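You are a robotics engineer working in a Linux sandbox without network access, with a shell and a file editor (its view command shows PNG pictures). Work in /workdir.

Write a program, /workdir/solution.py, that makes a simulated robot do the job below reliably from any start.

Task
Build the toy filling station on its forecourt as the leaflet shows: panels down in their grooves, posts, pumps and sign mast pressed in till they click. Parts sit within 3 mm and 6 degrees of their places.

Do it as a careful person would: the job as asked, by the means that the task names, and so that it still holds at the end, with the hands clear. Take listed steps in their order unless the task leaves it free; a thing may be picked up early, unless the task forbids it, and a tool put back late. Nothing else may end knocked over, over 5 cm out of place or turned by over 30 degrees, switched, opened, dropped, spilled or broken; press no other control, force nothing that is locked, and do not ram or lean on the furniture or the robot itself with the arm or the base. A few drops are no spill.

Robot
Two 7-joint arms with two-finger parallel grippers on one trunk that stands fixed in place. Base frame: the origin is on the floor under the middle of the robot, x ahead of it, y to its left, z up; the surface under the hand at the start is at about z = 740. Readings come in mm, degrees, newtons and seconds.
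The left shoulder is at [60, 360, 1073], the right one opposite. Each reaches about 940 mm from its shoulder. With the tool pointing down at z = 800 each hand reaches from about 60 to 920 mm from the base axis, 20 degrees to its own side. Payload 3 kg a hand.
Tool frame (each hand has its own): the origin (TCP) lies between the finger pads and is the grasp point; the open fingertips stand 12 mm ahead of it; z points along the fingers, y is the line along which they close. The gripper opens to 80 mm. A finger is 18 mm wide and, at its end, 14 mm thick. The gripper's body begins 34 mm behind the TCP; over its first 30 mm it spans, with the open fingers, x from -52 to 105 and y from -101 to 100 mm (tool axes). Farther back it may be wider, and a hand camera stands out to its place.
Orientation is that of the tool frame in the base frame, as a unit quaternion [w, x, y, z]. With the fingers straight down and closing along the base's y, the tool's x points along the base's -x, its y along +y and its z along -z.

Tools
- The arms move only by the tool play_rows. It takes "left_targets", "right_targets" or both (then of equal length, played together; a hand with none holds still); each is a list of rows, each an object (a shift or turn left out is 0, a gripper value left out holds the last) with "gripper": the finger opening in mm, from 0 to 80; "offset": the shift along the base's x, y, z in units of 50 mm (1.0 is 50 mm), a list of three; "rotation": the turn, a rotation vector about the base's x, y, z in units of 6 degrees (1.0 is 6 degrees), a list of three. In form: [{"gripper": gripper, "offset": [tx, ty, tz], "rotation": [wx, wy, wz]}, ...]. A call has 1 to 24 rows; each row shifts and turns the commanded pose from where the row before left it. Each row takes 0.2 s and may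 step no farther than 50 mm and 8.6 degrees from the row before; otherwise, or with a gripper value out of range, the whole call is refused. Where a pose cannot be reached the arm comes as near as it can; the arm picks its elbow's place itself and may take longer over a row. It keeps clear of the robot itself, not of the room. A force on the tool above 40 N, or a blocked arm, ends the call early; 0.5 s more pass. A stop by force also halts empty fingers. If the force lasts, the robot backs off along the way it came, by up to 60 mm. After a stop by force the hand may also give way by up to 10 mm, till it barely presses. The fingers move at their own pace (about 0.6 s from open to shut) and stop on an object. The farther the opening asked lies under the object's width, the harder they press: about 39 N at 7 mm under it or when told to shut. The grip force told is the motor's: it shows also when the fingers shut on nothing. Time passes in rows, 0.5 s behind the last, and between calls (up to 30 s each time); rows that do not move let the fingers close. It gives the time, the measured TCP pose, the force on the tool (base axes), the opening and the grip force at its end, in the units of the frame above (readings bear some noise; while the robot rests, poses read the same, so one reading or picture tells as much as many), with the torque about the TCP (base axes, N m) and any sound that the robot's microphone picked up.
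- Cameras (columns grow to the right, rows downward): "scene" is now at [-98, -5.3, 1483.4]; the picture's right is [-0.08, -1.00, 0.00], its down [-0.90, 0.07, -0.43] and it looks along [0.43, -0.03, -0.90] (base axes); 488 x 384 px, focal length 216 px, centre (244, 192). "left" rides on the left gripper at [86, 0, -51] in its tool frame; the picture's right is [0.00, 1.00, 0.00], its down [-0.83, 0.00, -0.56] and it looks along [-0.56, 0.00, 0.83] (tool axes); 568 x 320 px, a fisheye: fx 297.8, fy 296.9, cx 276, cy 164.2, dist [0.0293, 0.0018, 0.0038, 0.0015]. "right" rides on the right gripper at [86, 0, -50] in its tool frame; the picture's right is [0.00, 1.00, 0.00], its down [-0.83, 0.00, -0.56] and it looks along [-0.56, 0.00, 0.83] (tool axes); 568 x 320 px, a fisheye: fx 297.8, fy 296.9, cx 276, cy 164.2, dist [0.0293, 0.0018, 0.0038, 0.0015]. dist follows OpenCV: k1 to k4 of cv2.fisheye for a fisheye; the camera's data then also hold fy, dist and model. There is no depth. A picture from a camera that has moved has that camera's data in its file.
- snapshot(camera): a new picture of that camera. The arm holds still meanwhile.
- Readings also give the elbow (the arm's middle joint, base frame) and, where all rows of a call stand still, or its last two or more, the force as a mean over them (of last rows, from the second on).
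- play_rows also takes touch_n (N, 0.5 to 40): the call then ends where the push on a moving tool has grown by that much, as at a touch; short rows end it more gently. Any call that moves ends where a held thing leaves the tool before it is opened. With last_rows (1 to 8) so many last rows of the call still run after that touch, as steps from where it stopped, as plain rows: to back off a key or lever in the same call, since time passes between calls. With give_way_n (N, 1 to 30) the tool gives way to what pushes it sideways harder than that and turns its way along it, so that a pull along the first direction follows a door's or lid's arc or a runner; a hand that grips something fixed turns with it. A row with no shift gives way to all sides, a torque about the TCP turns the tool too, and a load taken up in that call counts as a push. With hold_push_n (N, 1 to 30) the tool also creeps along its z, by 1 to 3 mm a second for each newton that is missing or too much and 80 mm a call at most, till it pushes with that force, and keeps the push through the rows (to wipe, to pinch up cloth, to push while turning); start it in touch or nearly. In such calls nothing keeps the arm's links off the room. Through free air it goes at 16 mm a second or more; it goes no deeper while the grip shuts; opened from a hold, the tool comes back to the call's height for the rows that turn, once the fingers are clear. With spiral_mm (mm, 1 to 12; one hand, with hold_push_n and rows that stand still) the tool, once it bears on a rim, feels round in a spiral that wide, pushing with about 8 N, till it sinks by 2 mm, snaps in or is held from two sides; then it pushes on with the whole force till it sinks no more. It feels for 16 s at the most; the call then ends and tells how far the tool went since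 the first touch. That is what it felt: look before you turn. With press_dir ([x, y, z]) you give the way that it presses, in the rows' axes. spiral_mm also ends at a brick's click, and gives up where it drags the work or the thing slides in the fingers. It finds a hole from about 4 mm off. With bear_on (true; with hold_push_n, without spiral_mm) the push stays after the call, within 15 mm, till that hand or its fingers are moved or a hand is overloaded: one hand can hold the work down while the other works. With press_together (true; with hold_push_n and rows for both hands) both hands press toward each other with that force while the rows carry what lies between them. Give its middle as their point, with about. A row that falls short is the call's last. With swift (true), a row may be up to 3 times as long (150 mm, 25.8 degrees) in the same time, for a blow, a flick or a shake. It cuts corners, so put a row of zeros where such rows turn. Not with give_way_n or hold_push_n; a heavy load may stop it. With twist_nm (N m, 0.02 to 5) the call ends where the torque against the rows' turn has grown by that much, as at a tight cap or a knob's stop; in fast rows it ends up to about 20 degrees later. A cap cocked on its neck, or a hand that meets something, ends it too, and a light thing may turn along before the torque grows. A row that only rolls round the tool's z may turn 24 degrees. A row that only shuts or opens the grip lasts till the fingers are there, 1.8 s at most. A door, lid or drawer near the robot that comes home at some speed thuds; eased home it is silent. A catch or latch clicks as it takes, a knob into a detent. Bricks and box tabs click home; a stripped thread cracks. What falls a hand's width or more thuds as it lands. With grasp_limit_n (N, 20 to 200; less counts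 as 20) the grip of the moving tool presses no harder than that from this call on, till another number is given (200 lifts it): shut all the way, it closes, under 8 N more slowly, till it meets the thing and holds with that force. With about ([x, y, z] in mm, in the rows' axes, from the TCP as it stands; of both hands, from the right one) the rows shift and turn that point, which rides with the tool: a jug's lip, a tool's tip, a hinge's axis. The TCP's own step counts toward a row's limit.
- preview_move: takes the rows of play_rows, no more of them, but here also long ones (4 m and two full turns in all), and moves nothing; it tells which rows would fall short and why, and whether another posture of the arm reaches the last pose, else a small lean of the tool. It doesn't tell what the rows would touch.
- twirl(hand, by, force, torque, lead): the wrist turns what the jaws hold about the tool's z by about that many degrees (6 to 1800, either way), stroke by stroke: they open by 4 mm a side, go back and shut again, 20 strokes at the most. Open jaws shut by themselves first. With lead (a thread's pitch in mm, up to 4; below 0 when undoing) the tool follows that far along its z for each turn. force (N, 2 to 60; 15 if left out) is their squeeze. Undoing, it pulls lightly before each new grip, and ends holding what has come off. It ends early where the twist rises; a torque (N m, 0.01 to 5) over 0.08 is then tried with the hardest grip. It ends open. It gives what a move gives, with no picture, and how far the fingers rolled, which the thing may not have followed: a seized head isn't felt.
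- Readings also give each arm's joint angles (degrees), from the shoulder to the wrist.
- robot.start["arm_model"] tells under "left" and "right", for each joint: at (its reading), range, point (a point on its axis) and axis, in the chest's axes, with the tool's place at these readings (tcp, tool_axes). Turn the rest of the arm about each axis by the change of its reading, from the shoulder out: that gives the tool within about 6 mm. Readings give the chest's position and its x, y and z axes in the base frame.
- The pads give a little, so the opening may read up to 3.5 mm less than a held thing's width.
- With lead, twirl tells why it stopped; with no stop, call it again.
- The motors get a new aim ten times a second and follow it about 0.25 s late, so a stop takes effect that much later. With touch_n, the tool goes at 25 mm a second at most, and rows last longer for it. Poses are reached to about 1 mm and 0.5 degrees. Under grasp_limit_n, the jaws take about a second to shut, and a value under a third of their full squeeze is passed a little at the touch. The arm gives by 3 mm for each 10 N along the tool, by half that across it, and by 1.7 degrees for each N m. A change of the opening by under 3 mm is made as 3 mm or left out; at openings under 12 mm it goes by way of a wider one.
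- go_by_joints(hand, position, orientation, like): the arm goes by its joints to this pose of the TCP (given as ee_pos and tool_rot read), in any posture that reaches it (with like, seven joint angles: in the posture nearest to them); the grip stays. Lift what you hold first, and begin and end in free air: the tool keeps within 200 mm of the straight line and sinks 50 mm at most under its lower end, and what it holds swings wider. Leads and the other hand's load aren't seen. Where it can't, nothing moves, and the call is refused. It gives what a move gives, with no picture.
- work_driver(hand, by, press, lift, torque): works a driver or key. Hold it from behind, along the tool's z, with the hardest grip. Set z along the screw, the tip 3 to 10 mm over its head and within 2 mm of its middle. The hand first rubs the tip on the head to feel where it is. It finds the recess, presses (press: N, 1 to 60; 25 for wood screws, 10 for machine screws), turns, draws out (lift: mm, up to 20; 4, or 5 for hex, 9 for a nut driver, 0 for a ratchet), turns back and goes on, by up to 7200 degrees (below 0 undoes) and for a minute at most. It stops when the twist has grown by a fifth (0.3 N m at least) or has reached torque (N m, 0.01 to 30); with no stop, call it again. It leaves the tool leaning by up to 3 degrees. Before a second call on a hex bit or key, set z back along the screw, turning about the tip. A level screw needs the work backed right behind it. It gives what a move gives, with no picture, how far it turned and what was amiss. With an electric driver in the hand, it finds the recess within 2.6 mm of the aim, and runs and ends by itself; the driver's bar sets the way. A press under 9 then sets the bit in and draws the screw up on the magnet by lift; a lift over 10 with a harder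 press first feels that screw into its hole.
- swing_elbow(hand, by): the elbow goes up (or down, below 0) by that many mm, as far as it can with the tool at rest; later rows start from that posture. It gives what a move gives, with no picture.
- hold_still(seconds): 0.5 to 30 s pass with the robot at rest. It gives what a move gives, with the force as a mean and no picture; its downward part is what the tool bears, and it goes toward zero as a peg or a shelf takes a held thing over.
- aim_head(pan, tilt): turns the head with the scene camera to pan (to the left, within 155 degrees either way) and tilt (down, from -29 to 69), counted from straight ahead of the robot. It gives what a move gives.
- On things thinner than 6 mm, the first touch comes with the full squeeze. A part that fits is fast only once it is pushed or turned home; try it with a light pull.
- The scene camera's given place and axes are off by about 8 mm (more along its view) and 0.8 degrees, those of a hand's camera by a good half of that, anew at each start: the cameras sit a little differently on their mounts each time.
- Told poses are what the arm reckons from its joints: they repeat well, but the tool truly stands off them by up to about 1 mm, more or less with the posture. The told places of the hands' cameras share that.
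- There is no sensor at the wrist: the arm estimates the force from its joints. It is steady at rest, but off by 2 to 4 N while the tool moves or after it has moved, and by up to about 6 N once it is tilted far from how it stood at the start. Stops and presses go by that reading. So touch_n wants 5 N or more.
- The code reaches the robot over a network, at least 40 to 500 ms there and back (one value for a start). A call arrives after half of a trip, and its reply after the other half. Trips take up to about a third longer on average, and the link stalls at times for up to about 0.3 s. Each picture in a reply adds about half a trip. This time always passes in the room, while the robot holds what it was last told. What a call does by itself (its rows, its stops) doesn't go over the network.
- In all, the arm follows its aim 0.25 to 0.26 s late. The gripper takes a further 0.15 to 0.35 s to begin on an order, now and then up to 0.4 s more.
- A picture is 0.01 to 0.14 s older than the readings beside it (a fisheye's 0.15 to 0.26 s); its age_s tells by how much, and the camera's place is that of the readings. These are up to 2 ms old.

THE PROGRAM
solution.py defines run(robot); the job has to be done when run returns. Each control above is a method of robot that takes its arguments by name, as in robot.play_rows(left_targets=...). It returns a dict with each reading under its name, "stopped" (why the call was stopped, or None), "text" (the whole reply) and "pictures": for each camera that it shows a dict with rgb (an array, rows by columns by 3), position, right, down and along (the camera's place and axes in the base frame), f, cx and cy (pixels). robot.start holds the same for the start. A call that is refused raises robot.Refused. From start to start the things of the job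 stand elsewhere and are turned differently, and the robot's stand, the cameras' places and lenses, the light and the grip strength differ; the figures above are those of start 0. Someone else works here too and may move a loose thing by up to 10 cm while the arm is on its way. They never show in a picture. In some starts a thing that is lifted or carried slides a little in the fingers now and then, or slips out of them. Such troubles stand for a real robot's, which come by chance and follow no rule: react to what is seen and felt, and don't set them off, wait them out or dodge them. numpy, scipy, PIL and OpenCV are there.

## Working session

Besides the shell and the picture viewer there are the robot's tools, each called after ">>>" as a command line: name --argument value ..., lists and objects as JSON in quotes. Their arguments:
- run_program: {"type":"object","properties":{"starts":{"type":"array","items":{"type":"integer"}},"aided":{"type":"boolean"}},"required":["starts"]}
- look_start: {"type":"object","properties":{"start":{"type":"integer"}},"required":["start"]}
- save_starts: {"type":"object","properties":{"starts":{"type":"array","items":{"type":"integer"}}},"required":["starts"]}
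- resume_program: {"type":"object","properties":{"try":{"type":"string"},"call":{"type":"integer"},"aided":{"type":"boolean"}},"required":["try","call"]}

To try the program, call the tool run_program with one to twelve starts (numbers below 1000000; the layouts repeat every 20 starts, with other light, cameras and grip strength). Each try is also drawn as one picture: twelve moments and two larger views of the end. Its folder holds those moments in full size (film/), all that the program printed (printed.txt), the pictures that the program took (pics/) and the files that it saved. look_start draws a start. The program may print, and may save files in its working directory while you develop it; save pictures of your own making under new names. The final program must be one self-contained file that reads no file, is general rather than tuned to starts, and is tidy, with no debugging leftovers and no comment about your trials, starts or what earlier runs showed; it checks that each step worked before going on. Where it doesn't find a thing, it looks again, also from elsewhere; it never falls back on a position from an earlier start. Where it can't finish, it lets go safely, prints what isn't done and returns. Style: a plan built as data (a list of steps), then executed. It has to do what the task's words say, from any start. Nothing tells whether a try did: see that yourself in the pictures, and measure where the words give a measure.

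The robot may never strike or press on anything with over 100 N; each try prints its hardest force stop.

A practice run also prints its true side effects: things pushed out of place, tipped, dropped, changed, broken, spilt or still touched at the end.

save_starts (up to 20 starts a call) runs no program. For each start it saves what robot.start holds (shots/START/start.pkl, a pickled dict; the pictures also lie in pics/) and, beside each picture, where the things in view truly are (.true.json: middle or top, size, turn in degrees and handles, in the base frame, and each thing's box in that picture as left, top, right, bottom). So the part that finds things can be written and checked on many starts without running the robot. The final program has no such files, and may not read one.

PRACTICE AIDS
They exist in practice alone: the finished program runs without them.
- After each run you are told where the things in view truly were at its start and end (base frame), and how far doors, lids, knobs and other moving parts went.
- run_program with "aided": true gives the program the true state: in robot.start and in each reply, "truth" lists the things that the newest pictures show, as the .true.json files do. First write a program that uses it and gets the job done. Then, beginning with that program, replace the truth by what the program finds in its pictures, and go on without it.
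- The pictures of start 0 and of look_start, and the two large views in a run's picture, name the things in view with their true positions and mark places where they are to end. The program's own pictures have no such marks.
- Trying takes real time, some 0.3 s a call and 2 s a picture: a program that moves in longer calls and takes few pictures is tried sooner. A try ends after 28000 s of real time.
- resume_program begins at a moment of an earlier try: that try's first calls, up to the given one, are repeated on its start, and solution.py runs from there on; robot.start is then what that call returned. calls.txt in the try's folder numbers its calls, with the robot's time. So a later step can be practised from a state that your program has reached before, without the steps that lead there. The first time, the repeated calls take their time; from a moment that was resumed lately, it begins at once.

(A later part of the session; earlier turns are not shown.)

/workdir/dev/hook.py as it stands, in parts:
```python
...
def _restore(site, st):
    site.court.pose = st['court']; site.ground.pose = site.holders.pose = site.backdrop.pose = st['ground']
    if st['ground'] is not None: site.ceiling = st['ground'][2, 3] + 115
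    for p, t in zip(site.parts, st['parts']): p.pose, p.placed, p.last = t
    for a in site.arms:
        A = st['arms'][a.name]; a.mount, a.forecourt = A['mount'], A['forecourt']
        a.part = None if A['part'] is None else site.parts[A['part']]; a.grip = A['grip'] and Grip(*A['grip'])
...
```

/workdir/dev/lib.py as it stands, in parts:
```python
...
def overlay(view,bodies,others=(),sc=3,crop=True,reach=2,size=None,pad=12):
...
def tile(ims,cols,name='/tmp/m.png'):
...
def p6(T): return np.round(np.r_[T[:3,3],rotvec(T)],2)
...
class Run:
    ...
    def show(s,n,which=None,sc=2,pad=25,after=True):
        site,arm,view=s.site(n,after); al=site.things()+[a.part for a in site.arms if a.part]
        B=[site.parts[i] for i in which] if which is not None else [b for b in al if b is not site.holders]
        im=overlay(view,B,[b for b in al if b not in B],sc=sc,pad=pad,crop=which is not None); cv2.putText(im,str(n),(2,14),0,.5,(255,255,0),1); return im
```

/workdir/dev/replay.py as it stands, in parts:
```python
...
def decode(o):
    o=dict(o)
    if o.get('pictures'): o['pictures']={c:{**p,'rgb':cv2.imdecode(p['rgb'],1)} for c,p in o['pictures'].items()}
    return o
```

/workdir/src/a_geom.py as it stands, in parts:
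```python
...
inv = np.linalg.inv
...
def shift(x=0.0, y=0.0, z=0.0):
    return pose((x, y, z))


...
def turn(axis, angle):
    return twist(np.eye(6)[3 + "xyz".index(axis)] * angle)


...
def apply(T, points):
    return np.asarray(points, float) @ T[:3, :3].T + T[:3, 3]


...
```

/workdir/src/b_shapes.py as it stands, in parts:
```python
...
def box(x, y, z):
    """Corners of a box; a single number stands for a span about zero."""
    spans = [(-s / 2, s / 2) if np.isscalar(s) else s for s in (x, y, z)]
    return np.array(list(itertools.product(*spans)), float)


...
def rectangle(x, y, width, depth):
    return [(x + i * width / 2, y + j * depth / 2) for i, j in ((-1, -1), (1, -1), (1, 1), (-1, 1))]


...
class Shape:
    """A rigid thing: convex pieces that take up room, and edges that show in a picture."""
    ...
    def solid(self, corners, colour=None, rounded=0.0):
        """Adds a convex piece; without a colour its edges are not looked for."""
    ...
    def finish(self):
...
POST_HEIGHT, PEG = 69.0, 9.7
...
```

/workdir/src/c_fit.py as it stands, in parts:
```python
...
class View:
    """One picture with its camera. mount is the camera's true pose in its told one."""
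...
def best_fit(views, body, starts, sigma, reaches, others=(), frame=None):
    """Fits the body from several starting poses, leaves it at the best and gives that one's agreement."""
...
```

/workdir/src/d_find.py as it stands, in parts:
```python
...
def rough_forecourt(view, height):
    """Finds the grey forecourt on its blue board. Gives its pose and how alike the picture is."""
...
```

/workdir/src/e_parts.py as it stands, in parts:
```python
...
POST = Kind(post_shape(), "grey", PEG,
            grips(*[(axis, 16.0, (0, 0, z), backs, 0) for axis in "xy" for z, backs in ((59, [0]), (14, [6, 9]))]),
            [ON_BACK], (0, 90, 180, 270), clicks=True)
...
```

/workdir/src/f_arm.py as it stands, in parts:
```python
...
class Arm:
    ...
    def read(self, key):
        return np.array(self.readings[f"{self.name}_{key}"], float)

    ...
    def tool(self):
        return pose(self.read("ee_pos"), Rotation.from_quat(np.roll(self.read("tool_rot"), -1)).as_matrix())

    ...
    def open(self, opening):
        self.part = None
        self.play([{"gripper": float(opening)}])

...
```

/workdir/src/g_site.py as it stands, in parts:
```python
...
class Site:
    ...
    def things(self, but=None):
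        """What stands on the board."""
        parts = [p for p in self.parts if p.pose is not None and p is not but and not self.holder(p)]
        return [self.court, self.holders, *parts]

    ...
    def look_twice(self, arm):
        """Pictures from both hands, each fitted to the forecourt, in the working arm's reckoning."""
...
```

View /tmp/m.png

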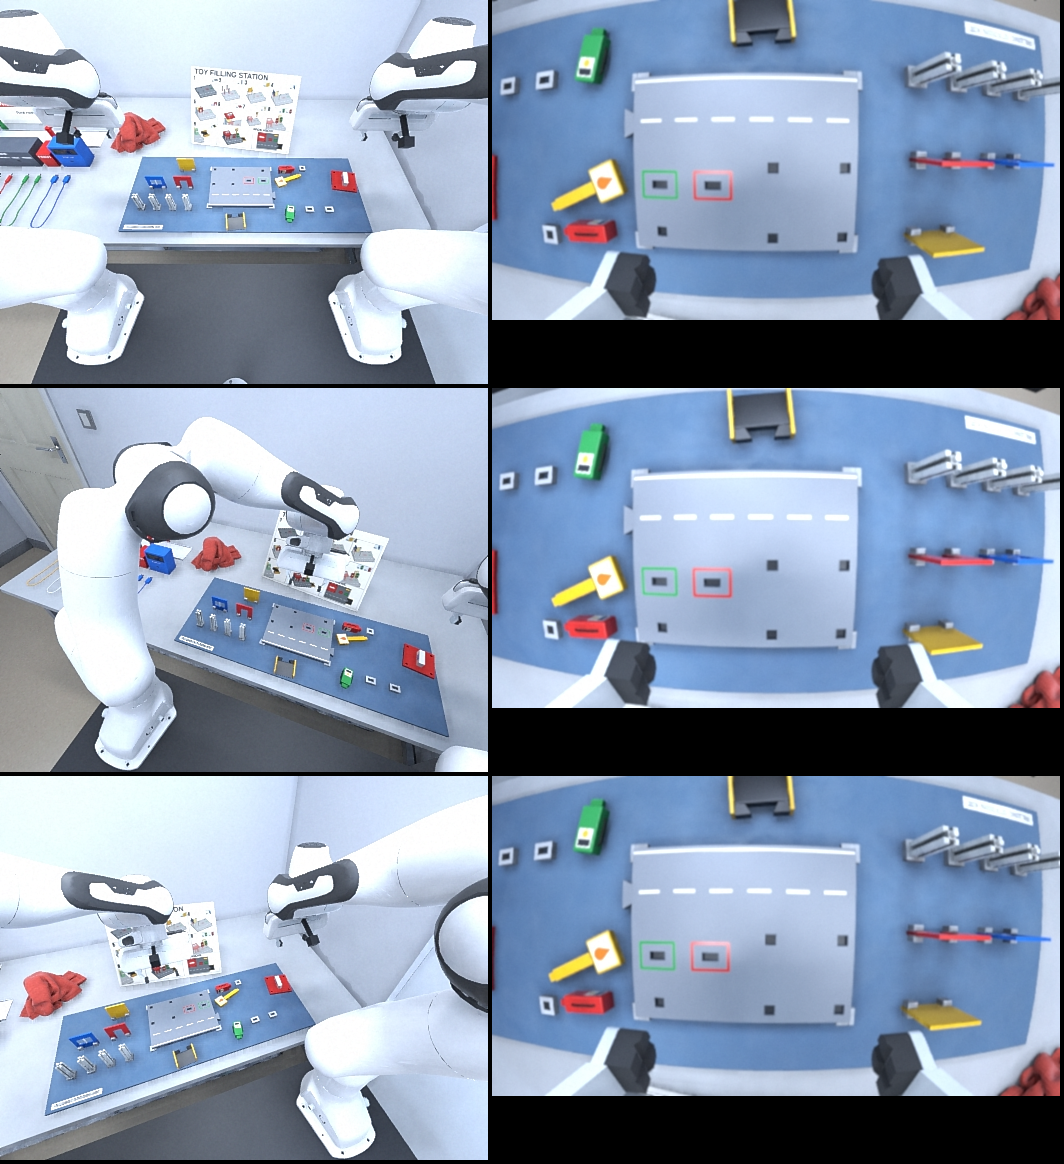

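```bash
cd /workdir && cat dev/replay.py; cat > /tmp/a.py <<'E'
exec(open('/workdir/dev/lib.py').read())
R=Run('014_start20')
print([(i,c[0]) for i,c in enumerate(R.log)])
ims=[]
S=[i for i in R.snaps]
for a,b in zip(S[::2],S[1::2]):
    v=View(RP.decode(R.log[a][2])['pictures']['scene']); al,at=rough_forecourt(v,755.); print(al,p6(at))
    site,arm,view=R.site(b,False)
    starts = [shift(x, y, 7) @ at for x in range(-42, 43, 14) for y in range(-14, 15, 14)]
    print(best_fit([view], site.court, starts, (10, 10, 10, 1, 1, 3), (9, 5, 3)),p6(site.court.pose))
    ims.append(overlay(view,[site.court],sc=2))
    print(best_fit([view], site.court, [shift(455,-10,762)@turn('z',-90)], (10, 10, 10, 1, 1, 3), (9, 5, 3)),p6(site.court.pose))
    ims.append(overlay(view,[site.court],sc=2))
tile(ims,2)
E
python /tmp/a.py
```

```text
"""Replays a run's own solution.py against its log; keeps views and bodies at each fit."""
import pickle, glob, sys, copy, io, contextlib, numpy as np, cv2
def calls(run):
    d=glob.glob(f'/workdir/runs/{run}*')[0]; f=open(d+'/log.pkl','rb'); out=[]
    try:
        while True: out.append(pickle.load(f))
    except EOFError: pass
    return d,out
def decode(o):
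    o=dict(o)
    if o.get('pictures'): o['pictures']={c:{**p,'rgb':cv2.imdecode(p['rgb'],1)} for c,p in o['pictures'].items()}
    return o
[(0, 'start'), (1, 'play_rows'), (2, 'play_rows'), (3, 'play_rows'), (4, 'play_rows'), (5, 'aim_head'), (6, 'snapshot'), (7, 'play_rows'), (8, 'play_rows'), (9, 'snapshot'), (10, 'aim_head'), (11, 'snapshot'), (12, 'play_rows'), (13, 'snapshot'), (14, 'aim_head'), (15, 'snapshot'), (16, 'play_rows'), (17, 'snapshot'), (18, 'play_rows'), (19, 'play_rows')]
0.5729289352893829 [455.  15. 755.   0.   0. -90.]
0.4245429284710107 [454.26   1.2  763.26   0.14   0.26 -90.48]
0.8886625581069002 [454.17 -10.28 763.48   0.04   0.3  -90.52]
0.4945719242095947 [445.  15. 755.   0.   0. -90.]
0.4105751813556513 [454.26   1.42 763.25  -0.08  -0.11 -90.55]
0.8530759168370168 [454.2  -10.3  763.53  -0.05   0.29 -90.57]
0.5274549623330435 [460.  15. 755.   0.   0. -90.]
0.41795104756068013 [454.39   1.01 763.24   0.34   0.26 -90.44]
0.887590614856238 [454.37 -10.34 763.46   0.13   0.48 -90.49]
(1224, 1043, 3)
```

View /tmp/m.png

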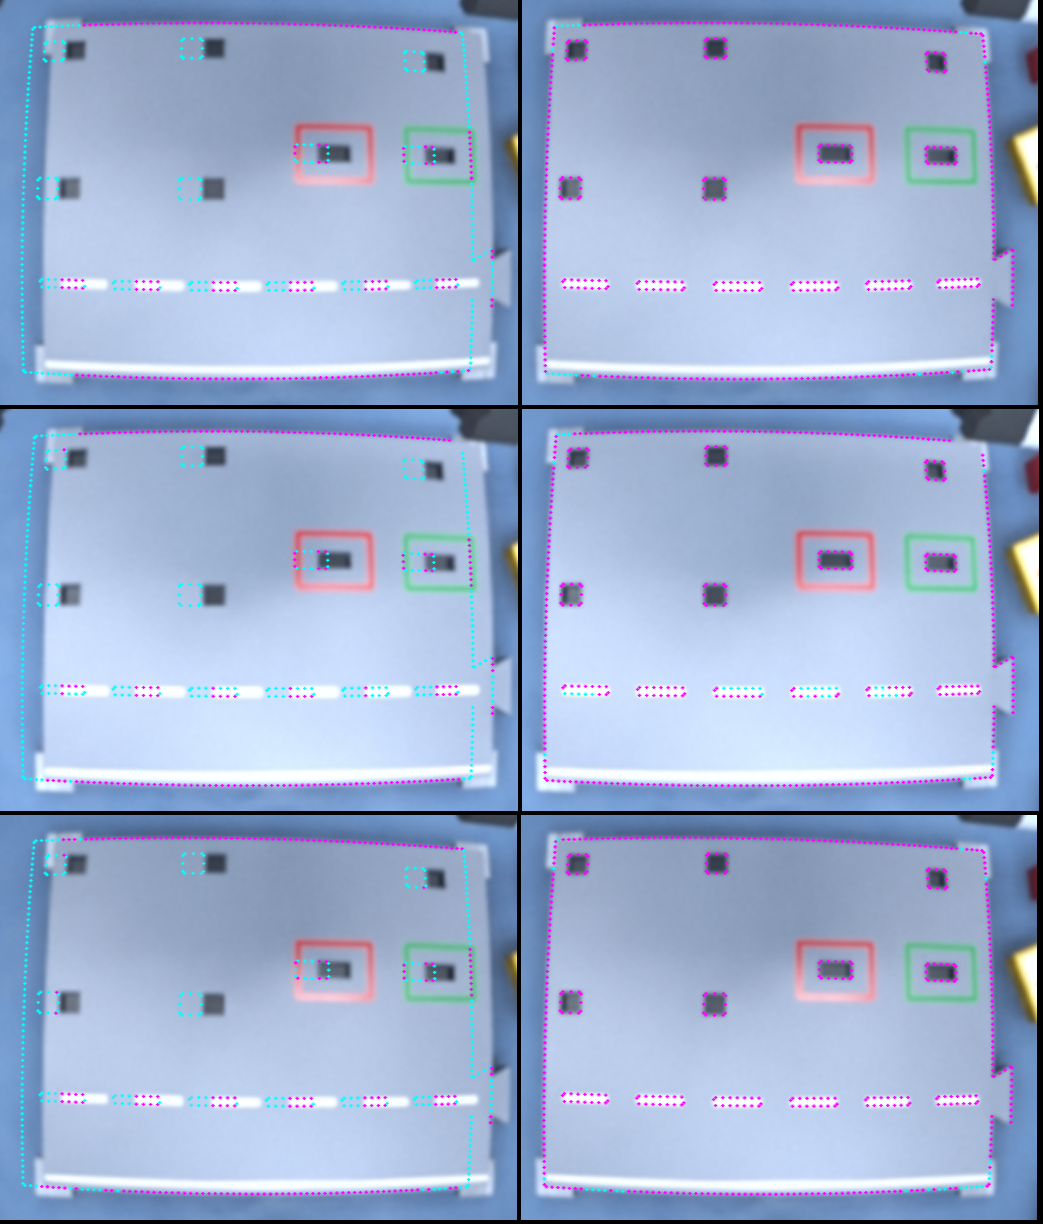

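```bash
cd /workdir && cat >> dev/lib.py <<'E'
def tr(o,name): return [(t['centre'],t['yaw'],t['tilt']) for t in (o.get('truth') or []) if name in t['name']]
def dump(R,a,b,hand,name):
    for i in range(a,b):
        n,kw,o,st=R.log[i]; rows=kw.get(hand+'_targets') or []
        if n=='play_rows' and not rows: print(i,'other hand'); continue
        print(i,n[:4],len(rows),np.round(sum((np.array(r.get('offset',[0,0,0])) for r in rows),np.zeros(3))*50,1),{k:v for k,v in kw.items() if 'targets' not in k} or '',o.get(hand+'_ee_pos',''),'F',o.get(hand+'_ft_force',''),o.get(hand+'_finger_gap',''),o.get('heard') or '','STOP' if o.get('stopped') else '',tr(o,name))
E
cat > /tmp/a.py <<'E'
exec(open('/workdir/dev/lib.py').read())
R=Run('014_start21')
dump(R,258,286,'left','window')
print([ (i,tr(R.log[i][2],'post')) for i in (266,267,268,269,270)])
tile([R.show(n,[5,0,2],sc=3,pad=40) for n in (265,266,284,285)],2)
E
python /tmp/a.py
```

```text
258 play 3 [ 0.  0. 40.]  [699.8, 350.3, 867.9] F [0.7, -2.0, 1.5] 3.5   [([700.0, 350.0, 842.0], -90.0, 1)]
259 play 15 [  45.7 -208.6   69. ]  [745.3, 142.0, 937.2] F [-0.4, -1.6, 3.7] 3.5   [([745.0, 142.0, 911.0], -179.0, 1)]
260 play 4 [  0.2  -0.3 -30.1]  [745.8, 141.5, 907.4] F [-0.6, 0.1, 4.1] 3.5   [([745.0, 142.0, 881.0], -179.0, 0)]
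261 prev 0 [0. 0. 0.]   F     [([745.0, 142.0, 881.0], -179.0, 0)]
262 other hand
263 other hand
264 play 1 [0. 0. 0.]  [745.8, 141.5, 907.4] F [-0.3, -2.5, 3.8] 3.5   [([745.0, 142.0, 881.0], -179.0, 0)]
265 snap 0 [0. 0. 0.] {'camera': 'left'}  F     [([745.0, 142.0, 881.0], -179.0, 0)]
266 snap 0 [0. 0. 0.] {'camera': 'right'}  F     [([745.0, 142.0, 881.0], -179.0, 0)]
267 play 4 [  0.3   0.1 -13.4]  [746.0, 141.7, 893.9] F [0.4, -0.9, 2.2] 3.5   [([746.0, 142.0, 868.0], -180.0, 0)]
268 play 2 [ 0.1 -0.2  0. ]  [746.2, 141.8, 893.8] F [1.3, -1.2, 1.1] 3.5 pop  [([746.0, 142.0, 868.0], -180.0, 0)]
269 play 2 [-0.1 -0.3  0. ]  [746.1, 141.6, 893.8] F [1.9, -1.0, 2.4] 3.5 snap  [([746.0, 142.0, 868.0], -180.0, 0)]
270 play 2 [ 0.  -0.2  0. ]  [746.3, 140.5, 893.9] F [0.3, -0.8, 2.4] 3.5   [([746.0, 141.0, 868.0], -180.0, 0)]
271 play 2 [-0.1  0.4  0. ]  [746.2, 141.6, 893.6] F [1.1, -2.0, 3.0] 3.5   [([746.0, 142.0, 868.0], -180.0, 0)]
272 play 2 [-0.1 -0.2  0. ]  [746.1, 141.5, 893.6] F [-0.1, 0.0, 0.7] 3.5   [([746.0, 142.0, 868.0], -180.0, 0)]
273 play 2 [ 0.  -0.2  0. ]  [746.4, 140.7, 893.9] F [-0.3, -0.2, 2.2] 3.5   [([746.0, 141.0, 868.0], -180.0, 0)]
274 play 2 [-0.2  0.3  0. ]  [745.6, 141.4, 893.7] F [-0.3, -0.8, 2.8] 3.5   [([745.0, 141.0, 868.0], -180.0, 0)]
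275 play 2 [ 0.4 -0.1  0. ]  [746.3, 141.4, 894.2] F [1.1, -2.1, 1.5] 3.5   [([746.0, 142.0, 868.0], -180.0, 0)]
276 play 5 [ 0.   0.  -8.2] {'touch_n': 20} [746.1, 141.1, 885.9] F [-0.2, -0.5, 3.6] 3.5   [([746.0, 141.0, 860.0], -180.0, 0)]
277 play 16 [  0.    0.  -62.2] {'touch_n': 12} [746.0, 141.3, 822.9] F [0.2, 0.2, 2.7] 3.5   [([746.0, 141.0, 797.0], -180.0, 0)]
278 play 2 [ 0.  0. -3.]  [746.3, 141.2, 822.3] F [-0.6, 1.0, 7.6] 3.5   [([746.0, 141.0, 796.0], -180.0, 0)]
279 play 1 [0.  0.  1.9]  [746.3, 141.2, 822.4] F [0.3, 0.5, 4.4] 3.5   [([746.0, 141.0, 797.0], -180.0, 0)]
280 play 1 [0. 0. 0.]  [746.2, 141.2, 822.3] F [0.3, 0.3, 4.0] 18.6   [([746.0, 141.0, 796.0], -180.0, 0)]
281 play 5 [-3.5 -0.  19.7]  [742.7, 140.6, 841.6] F [2.0, -1.9, -0.1] 18.6   [([746.0, 141.0, 796.0], -180.0, 0)]
282 play 3 [-6.1 -0.  34.5]  [736.1, 140.9, 876.4] F [0.5, -2.4, 0.9] 18.6   [([746.0, 141.0, 796.0], -180.0, 0)]
283 play 1 [0. 0. 0.]  [736.4, 141.4, 876.3] F [-0.5, -1.9, 2.3] 18.6   [([746.0, 141.0, 796.0], -180.0, 0)]
284 snap 0 [0. 0. 0.] {'camera': 'left'}  F     [([746.0, 141.0, 796.0], -180.0, 0)]
285 snap 0 [0. 0. 0.] {'camera': 'right'}  F     [([746.0, 141.0, 796.0], -180.0, 0)]
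[(266, [([782.0, 142.0, 796.0], -89.0, 0), ([782.0, 70.0, 795.0], -90.0, 0), ([710.0, 142.0, 796.0], -90.0, 0), ([710.0, 70.0, 796.0], -90.0, 0)]), (267, [([782.0, 142.0, 796.0], -89.0, 0), ([782.0, 70.0, 795.0], -90.0, 0), ([710.0, 142.0, 796.0], -90.0, 0), ([710.0, 70.0, 796.0], -90.0, 0)]), (268, [([782.0, 142.0, 795.0], -89.0, 0), ([782.0, 70.0, 795.0], -90.0, 0), ([710.0, 142.0, 796.0], -90.0, 0), ([710.0, 70.0, 796.0], -90.0, 0)]), (269, [([782.0, 142.0, 795.0], -89.0, 0), ([782.0, 70.0, 795.0], -90.0, 0), ([710.0, 142.0, 796.0], -90.0, 0), ([710.0, 70.0, 796.0], -90.0, 0)]), (270, [([782.0, 142.0, 795.0], -89.0, 0), ([782.0, 70.0, 795.0], -90.0, 0), ([710.0, 142.0, 796.0], -90.0, 0), ([710.0, 70.0, 796.0], -90.0, 0)])]
(1664, 848, 3)
```

View /tmp/m.png

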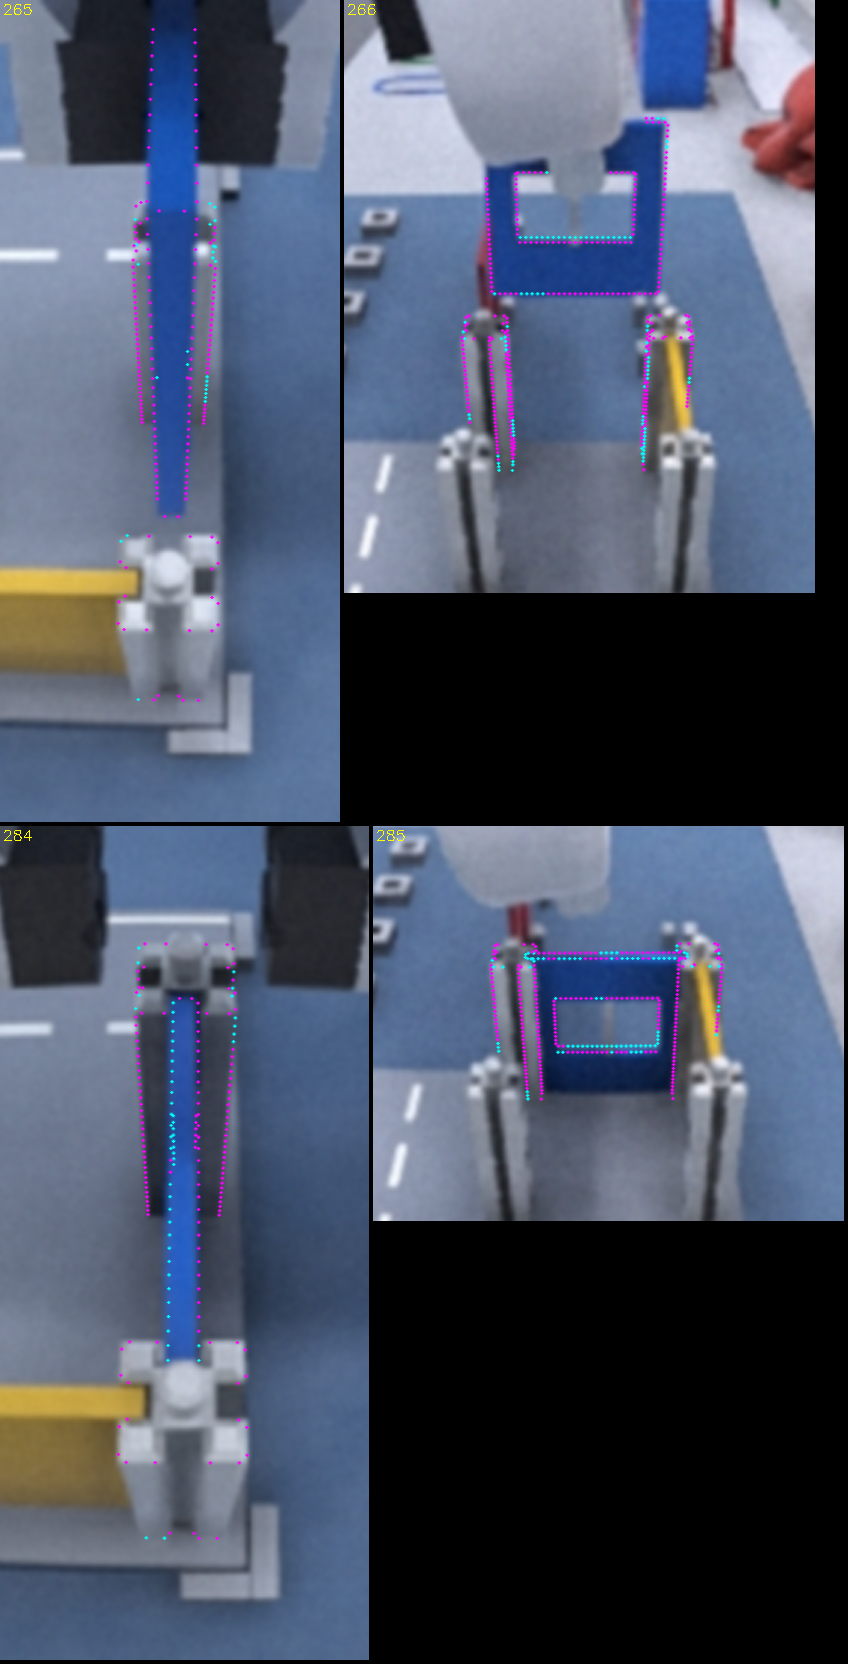

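```bash
cd /workdir && cat > /tmp/a.py <<'E'
exec(open('/workdir/dev/lib.py').read())
import time
def agree_w(matches):
    near=[];w=[]
    for e in matches:
        k=e["colour"]!="crease"
        near.append((e["found"]*np.exp(-e["miss"]**2/1.5))[k]); w.append((np.bincount(e["line"])[e["line"]]**-POW)[k])
    near=np.concatenate([[],*near]); w=np.concatenate([[],*w])
    return (near*w).sum()/max(w.sum(),1e-6), len(near)
agreement=agree_w
def two(R,n):
    site=R.site(n-2); _restore(site,R.log[n][3])
    site.left.readings.update(R.log[n-2][2])
    arm=site.left if R.log[n-1][1]['camera']=='left' else site.right
    it=iter([n-1,n]); site.robot.snapshot=lambda camera: RP.decode(R.log[next(it)][2]); arm.play=lambda r:None
    return site,arm,site.look_twice(arm)
for run,lim in (('014_start22',165),('014_start21',999),('014_start23',999)):
    R=Run(run)
    for n in R.snaps:
        if n-1 in R.snaps and n<lim:
            site,arm,views=two(R,n)
            if not arm.part: continue
            part=arm.part; tool=arm.tool; thought=tool@inv(arm.grip.pose)
            for POW in (0.5,0.8):
                out=[]
                for d in (-21,-14,-7,0,7,14):
                    s=best_fit(views,part,[thought@shift(z=d)],(2,.7,2,.3,1.5,.3),(6,4,3,2),site.things(),tool)
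                    out.append(f'{s:.2f}@{(inv(thought)@part.pose)[2,3]:5.1f}')
                print(run[-2:],n,f'{part.name:12}',POW,' '.join(out))
E
time python /tmp/a.py
```

```text
Traceback (most recent call last):
  File "/tmp/a.py", line 21, in <module>
    site,arm,views=two(R,n)
                   ~~~^^^^^
  File "/tmp/a.py", line 16, in two
    return site,arm,site.look_twice(arm)
                    ~~~~~~~~~~~~~~~^^^^^
  File "/workdir/src/g_site.py", line 118, in look_twice
    self.refit_forecourt(watcher, other)
    ~~~~~~~~~~~~~~~~~~~~^^^^^^^^^^^^^^^^
  File "/workdir/src/g_site.py", line 101, in refit_forecourt
    return fit([view], freedom.things, [freedom], (6, 3, 2), others)[0][0]
           ~~~^^^^^^^^^^^^^^^^^^^^^^^^^^^^^^^^^^^^^^^^^^^^^^^^^^^^^^
  File "/workdir/src/c_fit.py", line 226, in fit
    return [agreement([e for _, b, e in matches if b is body]) for body in bodies]
            ~~~~~~~~~^^^^^^^^^^^^^^^^^^^^^^^^^^^^^^^^^^^^^^^^^
  File "/tmp/a.py", line 7, in agree_w
    near.append((e["found"]*np.exp(-e["miss"]**2/1.5))[k]); w.append((np.bincount(e["line"])[e["line"]]**-POW)[k])
                                                                                                          ^^^
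NameError: name 'POW' is not defined. Did you mean: 'pow'?

real	0m1.427s
user	0m1.418s
sys	0m0.131s
```

```bash
cd /workdir && sed -i 's/^agreement=agree_w/agreement=agree_w; POW=0.5/' /tmp/a.py && time python /tmp/a.py
```

```text
22 68 post 1       0.5 0.51@-22.1 0.47@-13.5 0.57@ -5.2 0.74@  0.4 0.64@  5.6 0.61@ 14.6
22 68 post 1       0.8 0.48@-22.1 0.38@-13.5 0.51@ -5.2 0.72@  0.4 0.56@  5.6 0.55@ 14.6
22 100 post 2       0.5 0.55@-21.7 0.54@-13.6 0.66@ -5.7 0.81@ -0.4 0.66@  7.5 0.62@ 14.1
22 100 post 2       0.8 0.51@-21.7 0.45@-13.6 0.57@ -5.7 0.79@ -0.4 0.60@  7.5 0.53@ 14.1
22 107 post 2       0.5 0.58@-20.6 0.60@-11.0 0.66@ -4.9 0.80@  0.2 0.72@  5.1 0.64@ 14.2
22 107 post 2       0.8 0.48@-20.6 0.53@-11.0 0.57@ -4.9 0.77@  0.2 0.66@  5.1 0.58@ 14.2
22 140 post 3       0.5 0.67@-21.4 0.81@-14.4 0.68@ -8.4 0.62@ -0.1 0.61@  7.7 0.63@ 13.7
22 140 post 3       0.8 0.58@-21.4 0.79@-14.4 0.57@ -8.4 0.51@ -0.1 0.54@  7.7 0.59@ 13.7
22 156 post 3       0.5 0.79@-21.1 0.81@-14.4 0.72@ -8.1 0.63@  0.2 0.63@  7.8 0.60@ 13.5
22 156 post 3       0.8 0.74@-21.1 0.80@-14.4 0.63@ -8.1 0.53@  0.2 0.58@  7.8 0.56@ 13.5
22 162 post 3       0.5 0.79@-21.1 0.83@-14.5 0.73@ -8.5 0.65@ -0.1 0.62@  8.1 0.60@ 14.8
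22 162 post 3       0.8 0.74@-21.1 0.82@-14.5 0.64@ -8.5 0.56@ -0.1 0.54@  8.1 0.53@ 14.8
21 68 post 1       0.5 0.51@-21.6 0.52@-13.8 0.63@ -6.4 0.75@ -0.2 0.65@  9.2 0.60@ 15.1
21 68 post 1       0.8 0.47@-21.6 0.45@-13.8 0.55@ -6.4 0.72@ -0.2 0.61@  9.2 0.54@ 15.1
21 102 post 2       0.5 0.52@-21.6 0.51@-13.8 0.67@ -5.5 0.82@ -0.3 0.68@  4.9 0.65@ 14.4
21 102 post 2       0.8 0.47@-21.6 0.41@-13.8 0.59@ -5.5 0.78@ -0.3 0.60@  4.9 0.59@ 14.4
21 113 post 2       0.5 0.57@-19.3 0.60@-11.0 0.62@ -5.6 0.76@ -0.0 0.64@  5.4 0.59@ 13.1
21 113 post 2       0.8 0.48@-19.3 0.53@-11.0 0.50@ -5.6 0.72@ -0.0 0.55@  5.4 0.49@ 13.1
21 148 post 3       0.5 0.48@-22.4 0.47@-15.9 0.58@ -6.9 0.76@  0.4 0.58@  9.9 0.61@ 13.7
21 148 post 3       0.8 0.42@-22.4 0.36@-15.9 0.47@ -6.9 0.73@  0.4 0.51@  9.9 0.57@ 13.7
21 180 post 4       0.5 0.48@-22.8 0.44@-15.2 0.57@ -6.2 0.70@  0.1 0.65@  5.6 0.57@ 12.8
21 180 post 4       0.8 0.47@-22.8 0.36@-15.2 0.49@ -6.2 0.67@  0.1 0.60@  5.6 0.51@ 12.8
21 190 post 4       0.5 0.54@-18.8 0.55@-15.9 0.60@ -5.4 0.77@  0.2 0.58@  8.8 0.57@ 16.4
21 190 post 4       0.8 0.45@-18.8 0.48@-15.9 0.52@ -5.4 0.76@  0.2 0.52@  8.8 0.52@ 16.4
21 197 post 4       0.5 0.57@-22.6 0.59@-11.0 0.66@ -5.6 0.74@  0.0 0.61@  9.5 0.66@ 17.1
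21 197 post 4       0.8 0.48@-22.6 0.52@-11.0 0.60@ -5.6 0.70@  0.0 0.54@  9.5 0.61@ 17.1
21 233 yellow wall  0.5 0.46@-18.8 0.47@-11.7 0.82@  1.0 0.80@  1.2 0.81@  1.5 0.49@ 14.6
21 233 yellow wall  0.8 0.41@-18.8 0.41@-11.7 0.83@  1.0 0.81@  1.2 0.81@  1.5 0.44@ 14.6
21 266 blue window  0.5 0.40@-18.6 0.48@-12.1 0.87@  0.1 0.87@  0.2 0.87@  0.3 0.49@ 12.0
21 266 blue window  0.8 0.38@-18.6 0.46@-12.1 0.85@  0.1 0.85@  0.2 0.85@  0.3 0.43@ 12.0
21 304 red door     0.5 0.41@-20.8 0.48@-10.4 0.88@  0.3 0.89@  0.3 0.88@  0.4 0.54@ 12.3
21 304 red door     0.8 0.34@-20.8 0.41@-10.4 0.88@  0.3 0.89@  0.3 0.88@  0.4 0.46@ 12.3
21 336 roof         0.5 0.10@-21.4 0.10@-12.6 0.12@ -7.7 0.85@  0.6 0.41@  3.1 0.15@ 14.9
21 336 roof         0.8 0.13@-21.4 0.11@-12.6 0.12@ -7.7 0.87@  0.6 0.44@  3.1 0.18@ 14.9
21 382 sign mast    0.5 0.19@-22.6 0.22@-14.1 0.40@ -3.8 0.66@ -0.0 0.63@  0.4 0.30@ 13.8
21 382 sign mast    0.8 0.17@-22.6 0.18@-14.1 0.37@ -3.8 0.66@ -0.0 0.64@  0.4 0.25@ 13.8
21 390 sign mast    0.5 0.24@-23.0 0.26@-13.4 0.41@ -5.0 0.69@ -0.3 0.65@ -0.1 0.29@ 13.5
21 390 sign mast    0.8 0.22@-23.0 0.24@-13.4 0.40@ -5.0 0.69@ -0.3 0.67@ -0.1 0.24@ 13.5
21 397 sign mast    0.5 0.23@-22.8 0.25@-13.6 0.37@ -5.8 0.68@  0.3 0.68@  0.3 0.29@ 14.3
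21 397 sign mast    0.8 0.21@-22.8 0.23@-13.6 0.36@ -5.8 0.68@  0.3 0.68@  0.3 0.24@ 14.3
21 453 red pump     0.5 0.25@-18.9 0.33@ -9.6 0.74@  0.7 0.73@  0.8 0.72@  0.9 0.25@ 14.0
21 453 red pump     0.8 0.22@-18.9 0.31@ -9.6 0.77@  0.7 0.75@  0.8 0.74@  0.9 0.19@ 14.0
21 463 red pump     0.5 0.28@-19.4 0.34@-13.3 0.69@ -0.5 0.72@ -0.2 0.71@  0.2 0.24@ 13.3
21 463 red pump     0.8 0.27@-19.4 0.33@-13.3 0.72@ -0.5 0.75@ -0.2 0.74@  0.2 0.20@ 13.3
21 514 green pump   0.5 0.23@-20.1 0.23@-14.0 0.35@ -6.6 0.73@ -0.2 0.34@  6.9 0.24@ 13.7
21 514 green pump   0.8 0.20@-20.1 0.19@-14.0 0.31@ -6.6 0.73@ -0.2 0.31@  6.9 0.22@ 13.7
21 549 ramp         0.5 0.03@-20.1 0.13@-14.4 0.20@ -7.0 0.67@  0.2 0.33@  2.3 0.20@ 14.2
21 549 ramp         0.8 0.03@-20.1 0.13@-14.4 0.20@ -7.0 0.68@  0.2 0.33@  2.3 0.19@ 14.2
23 67 post 1       0.5 0.48@-20.5 0.45@-13.0 0.56@ -6.0 0.76@  0.6 0.59@  8.8 0.55@ 15.4
23 67 post 1       0.8 0.45@-20.5 0.36@-13.0 0.46@ -6.0 0.75@  0.6 0.53@  8.8 0.49@ 15.4
23 108 post 2       0.5 0.55@-23.2 0.51@-15.8 0.61@ -6.0 0.77@ -1.0 0.66@  7.6 0.63@ 16.0
23 108 post 2       0.8 0.48@-23.2 0.37@-15.8 0.48@ -6.0 0.71@ -1.0 0.57@  7.6 0.59@ 16.0
23 114 post 2       0.5 0.64@-18.1 0.66@-11.0 0.66@-10.2 0.81@ -0.1 0.69@  5.2 0.64@ 11.1
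23 114 post 2       0.8 0.54@-18.1 0.60@-11.0 0.57@-10.2 0.76@ -0.1 0.60@  5.2 0.55@ 11.1
23 148 post 3       0.5 0.54@-21.6 0.55@-15.9 0.70@ -4.6 0.80@ -0.2 0.71@  8.2 0.66@ 14.1
23 148 post 3       0.8 0.46@-21.6 0.46@-15.9 0.63@ -4.6 0.76@ -0.2 0.65@  8.2 0.60@ 14.1
23 154 post 3       0.5 0.57@-23.1 0.59@-12.6 0.65@ -4.9 0.78@  0.1 0.71@  6.6 0.68@ 14.7
23 154 post 3       0.8 0.48@-23.1 0.51@-12.6 0.56@ -4.9 0.73@  0.1 0.65@  6.6 0.61@ 14.7
23 161 post 3       0.5 0.57@-22.2 0.65@-14.7 0.60@ -8.6 0.77@ -0.1 0.68@  7.6 0.66@ 12.9
23 161 post 3       0.8 0.47@-22.2 0.59@-14.7 0.52@ -8.6 0.74@ -0.1 0.63@  7.6 0.60@ 12.9
23 192 post 4       0.5 0.47@-22.1 0.45@-16.7 0.61@ -3.5 0.69@  0.1 0.65@  7.1 0.64@ 15.7
23 192 post 4       0.8 0.41@-22.1 0.34@-16.7 0.52@ -3.5 0.63@  0.1 0.60@  7.1 0.61@ 15.7
23 201 post 4       0.5 0.56@-22.2 0.56@-11.0 0.60@ -9.6 0.73@ -0.3 0.66@  7.4 0.63@ 14.9
23 201 post 4       0.8 0.49@-22.2 0.50@-11.0 0.54@ -9.6 0.71@ -0.3 0.61@  7.4 0.58@ 14.9
23 242 yellow wall  0.5 0.48@-16.7 0.49@-11.5 0.84@  0.6 0.83@  1.0 0.83@  1.2 0.49@ 13.5
23 242 yellow wall  0.8 0.44@-16.7 0.45@-11.5 0.83@  0.6 0.83@  1.0 0.83@  1.2 0.43@ 13.5
23 274 blue window  0.5 0.42@-22.5 0.44@-10.6 0.83@ -0.2 0.83@ -0.1 0.83@ -0.1 0.42@ 14.9
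23 274 blue window  0.8 0.41@-22.5 0.40@-10.6 0.83@ -0.2 0.83@ -0.1 0.83@ -0.1 0.38@ 14.9
23 307 red door     0.5 0.43@-20.4 0.50@-13.1 0.87@  1.5 0.88@  1.7 0.88@  1.9 0.57@ 11.0
23 307 red door     0.8 0.36@-20.4 0.43@-13.1 0.87@  1.5 0.88@  1.7 0.88@  1.9 0.51@ 11.0
23 343 roof         0.5 0.10@-21.9 0.10@-14.2 0.08@ -9.1 0.79@ -0.6 0.15@  7.3 0.12@ 14.0
23 343 roof         0.8 0.13@-21.9 0.11@-14.2 0.08@ -9.1 0.79@ -0.6 0.16@  7.3 0.16@ 14.0
23 389 sign mast    0.5 0.22@-16.7 0.39@ -5.5 0.40@ -5.2 0.67@  1.6 0.68@  1.7 0.40@ 11.1
23 389 sign mast    0.8 0.19@-16.7 0.34@ -5.5 0.36@ -5.2 0.68@  1.6 0.68@  1.7 0.33@ 11.1
23 442 red pump     0.5 0.25@-15.6 0.26@-10.2 0.66@  0.1 0.69@  0.3 0.68@  0.5 0.21@ 14.0
23 442 red pump     0.8 0.23@-15.6 0.22@-10.2 0.65@  0.1 0.70@  0.3 0.69@  0.5 0.17@ 14.0
23 451 red pump     0.5 0.28@-16.6 0.34@ -8.1 0.39@ -3.1 0.66@  0.8 0.65@  1.1 0.25@ 14.0
23 451 red pump     0.8 0.27@-16.6 0.32@ -8.1 0.36@ -3.1 0.66@  0.8 0.65@  1.1 0.21@ 14.0
23 504 green pump   0.5 0.20@-19.6 0.26@-12.3 0.42@ -6.3 0.70@ -1.7 0.27@  7.7 0.19@ 13.4
23 504 green pump   0.8 0.18@-19.6 0.22@-12.3 0.38@ -6.3 0.71@ -1.7 0.24@  7.7 0.17@ 13.4
23 539 ramp         0.5 0.04@-20.4 0.08@-14.2 0.26@ -4.0 0.48@ -0.4 0.17@  4.4 0.16@ 12.2
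23 539 ramp         0.8 0.05@-20.4 0.09@-14.2 0.25@ -4.0 0.48@ -0.4 0.18@  4.4 0.18@ 12.2
real	1m26.657s
user	1m26.367s
sys	0m0.254s
```

```bash
cd /workdir && cat > /tmp/b.py <<'E'
exec(open('/tmp/a.py').read().split("for run,lim")[0]); POW=0.8
def post2(pin=2.0,top=77):
    shape = Shape().solid(box(10, 10, (-PEG, 0)),"grey").solid(box(8, 8, (0, POST_HEIGHT)))
    for x, y in rectangle(0, 0, 10.45, 10.45):
        shape.solid(box(5.6, 5.6, (0, POST_HEIGHT)) + (x, y, 0), "grey")
    return shape.solid(box(6.2,6.2,(POST_HEIGHT-2, top)),"grey",pin).finish()
S2=post2(3.0); ims=[]
for run,ns in (('014_start22',(68,100,140)),('014_start21',(68,180,197)),('014_start23',(108,192,201))):
    R=Run(run)
    for n in ns:
        site,arm,views=two(R,n); part=arm.part; tool=arm.tool; thought=tool@inv(arm.grip.pose)
        for part.shape in (POST.shape,S2):
            out=[];best=(0,)
            for d in (-21,-14,-7,0,7,14):
                s=best_fit(views,part,[thought@shift(z=d)],(2,.7,2,.3,1.5,.3),(6,4,3,2),site.things(),tool)
                out.append(f'{s:.2f}@{(inv(thought)@part.pose)[2,3]:5.1f}'); best=max(best,(s,part.pose),key=lambda t:t[0])
            part.pose=best[1]; print(run[-2:],n,' '.join(out),apply(inv(thought)@part.pose,(0,0,-9.7)).round(2))
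        if n in(68,192): ims+=[overlay(v,[part],site.things(),sc=sc,pad=15) for v,sc in zip(views,(3,6))]
tile(ims,6)
E
python /tmp/b.py
```

```text
22 68 0.48@-22.1 0.38@-13.5 0.51@ -5.2 0.72@  0.4 0.56@  5.6 0.55@ 14.6 [-0.1   0.7  -9.33]
22 68 0.49@-22.1 0.44@-16.1 0.43@ -6.6 0.66@  0.6 0.49@  6.9 0.53@ 14.1 [-0.17  0.73 -9.13]
22 100 0.51@-21.7 0.45@-13.6 0.57@ -5.7 0.79@ -0.4 0.60@  7.5 0.53@ 14.1 [  0.59   0.32 -10.08]
22 100 0.51@-21.7 0.43@-16.5 0.48@ -5.8 0.71@ -0.4 0.55@  7.2 0.48@ 14.1 [  0.54   0.34 -10.08]
22 140 0.58@-21.4 0.79@-14.4 0.57@ -8.4 0.51@ -0.1 0.54@  7.7 0.59@ 13.7 [  0.59   0.73 -24.06]
22 140 0.55@-21.6 0.75@-14.3 0.52@ -8.6 0.57@ -1.2 0.53@  8.8 0.52@ 14.1 [  0.63   0.76 -24.02]
21 68 0.47@-21.6 0.45@-13.8 0.55@ -6.4 0.72@ -0.2 0.61@  9.2 0.54@ 15.1 [-0.24 -0.49 -9.95]
21 68 0.47@-21.6 0.44@-14.4 0.46@ -6.3 0.72@ -0.3 0.57@  9.1 0.50@ 15.5 [-0.4  -0.45 -9.97]
21 180 0.47@-22.8 0.36@-15.2 0.49@ -6.2 0.67@  0.1 0.60@  5.6 0.51@ 12.8 [-0.38  0.32 -9.59]
21 180 0.42@-23.2 0.36@-16.3 0.40@ -6.7 0.62@ -0.0 0.54@  9.4 0.51@ 13.0 [-0.7   0.35 -9.74]
21 197 0.48@-22.6 0.52@-11.0 0.60@ -5.6 0.70@  0.0 0.54@  9.5 0.61@ 17.1 [-0.62  0.19 -9.69]
21 197 0.48@-22.0 0.54@-11.2 0.43@-10.9 0.67@  0.1 0.55@  8.9 0.51@ 16.3 [-0.56  0.28 -9.57]
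23 108 0.48@-23.2 0.37@-15.8 0.48@ -6.0 0.71@ -1.0 0.57@  7.6 0.59@ 16.0 [ -0.1    1.36 -10.68]
23 108 0.45@-23.3 0.39@-16.0 0.43@-10.2 0.74@ -1.1 0.51@  9.0 0.50@ 16.0 [ -0.13   1.62 -10.77]
23 192 0.41@-22.1 0.34@-16.7 0.52@ -3.5 0.63@  0.1 0.60@  7.1 0.61@ 15.7 [-0.46 -0.51 -9.59]
23 192 0.42@-22.1 0.38@-16.6 0.45@ -5.6 0.69@  0.3 0.52@  9.0 0.50@ 14.2 [-0.49 -0.38 -9.44]
23 201 0.49@-22.2 0.50@-11.0 0.54@ -9.6 0.71@ -0.3 0.61@  7.4 0.58@ 14.9 [  0.4   -0.21 -10.02]
23 201 0.44@-22.5 0.46@-15.5 0.54@ -9.7 0.72@ -0.2 0.54@  8.3 0.48@ 17.0 [ 0.41 -0.18 -9.92]
(636, 1711, 3)
```

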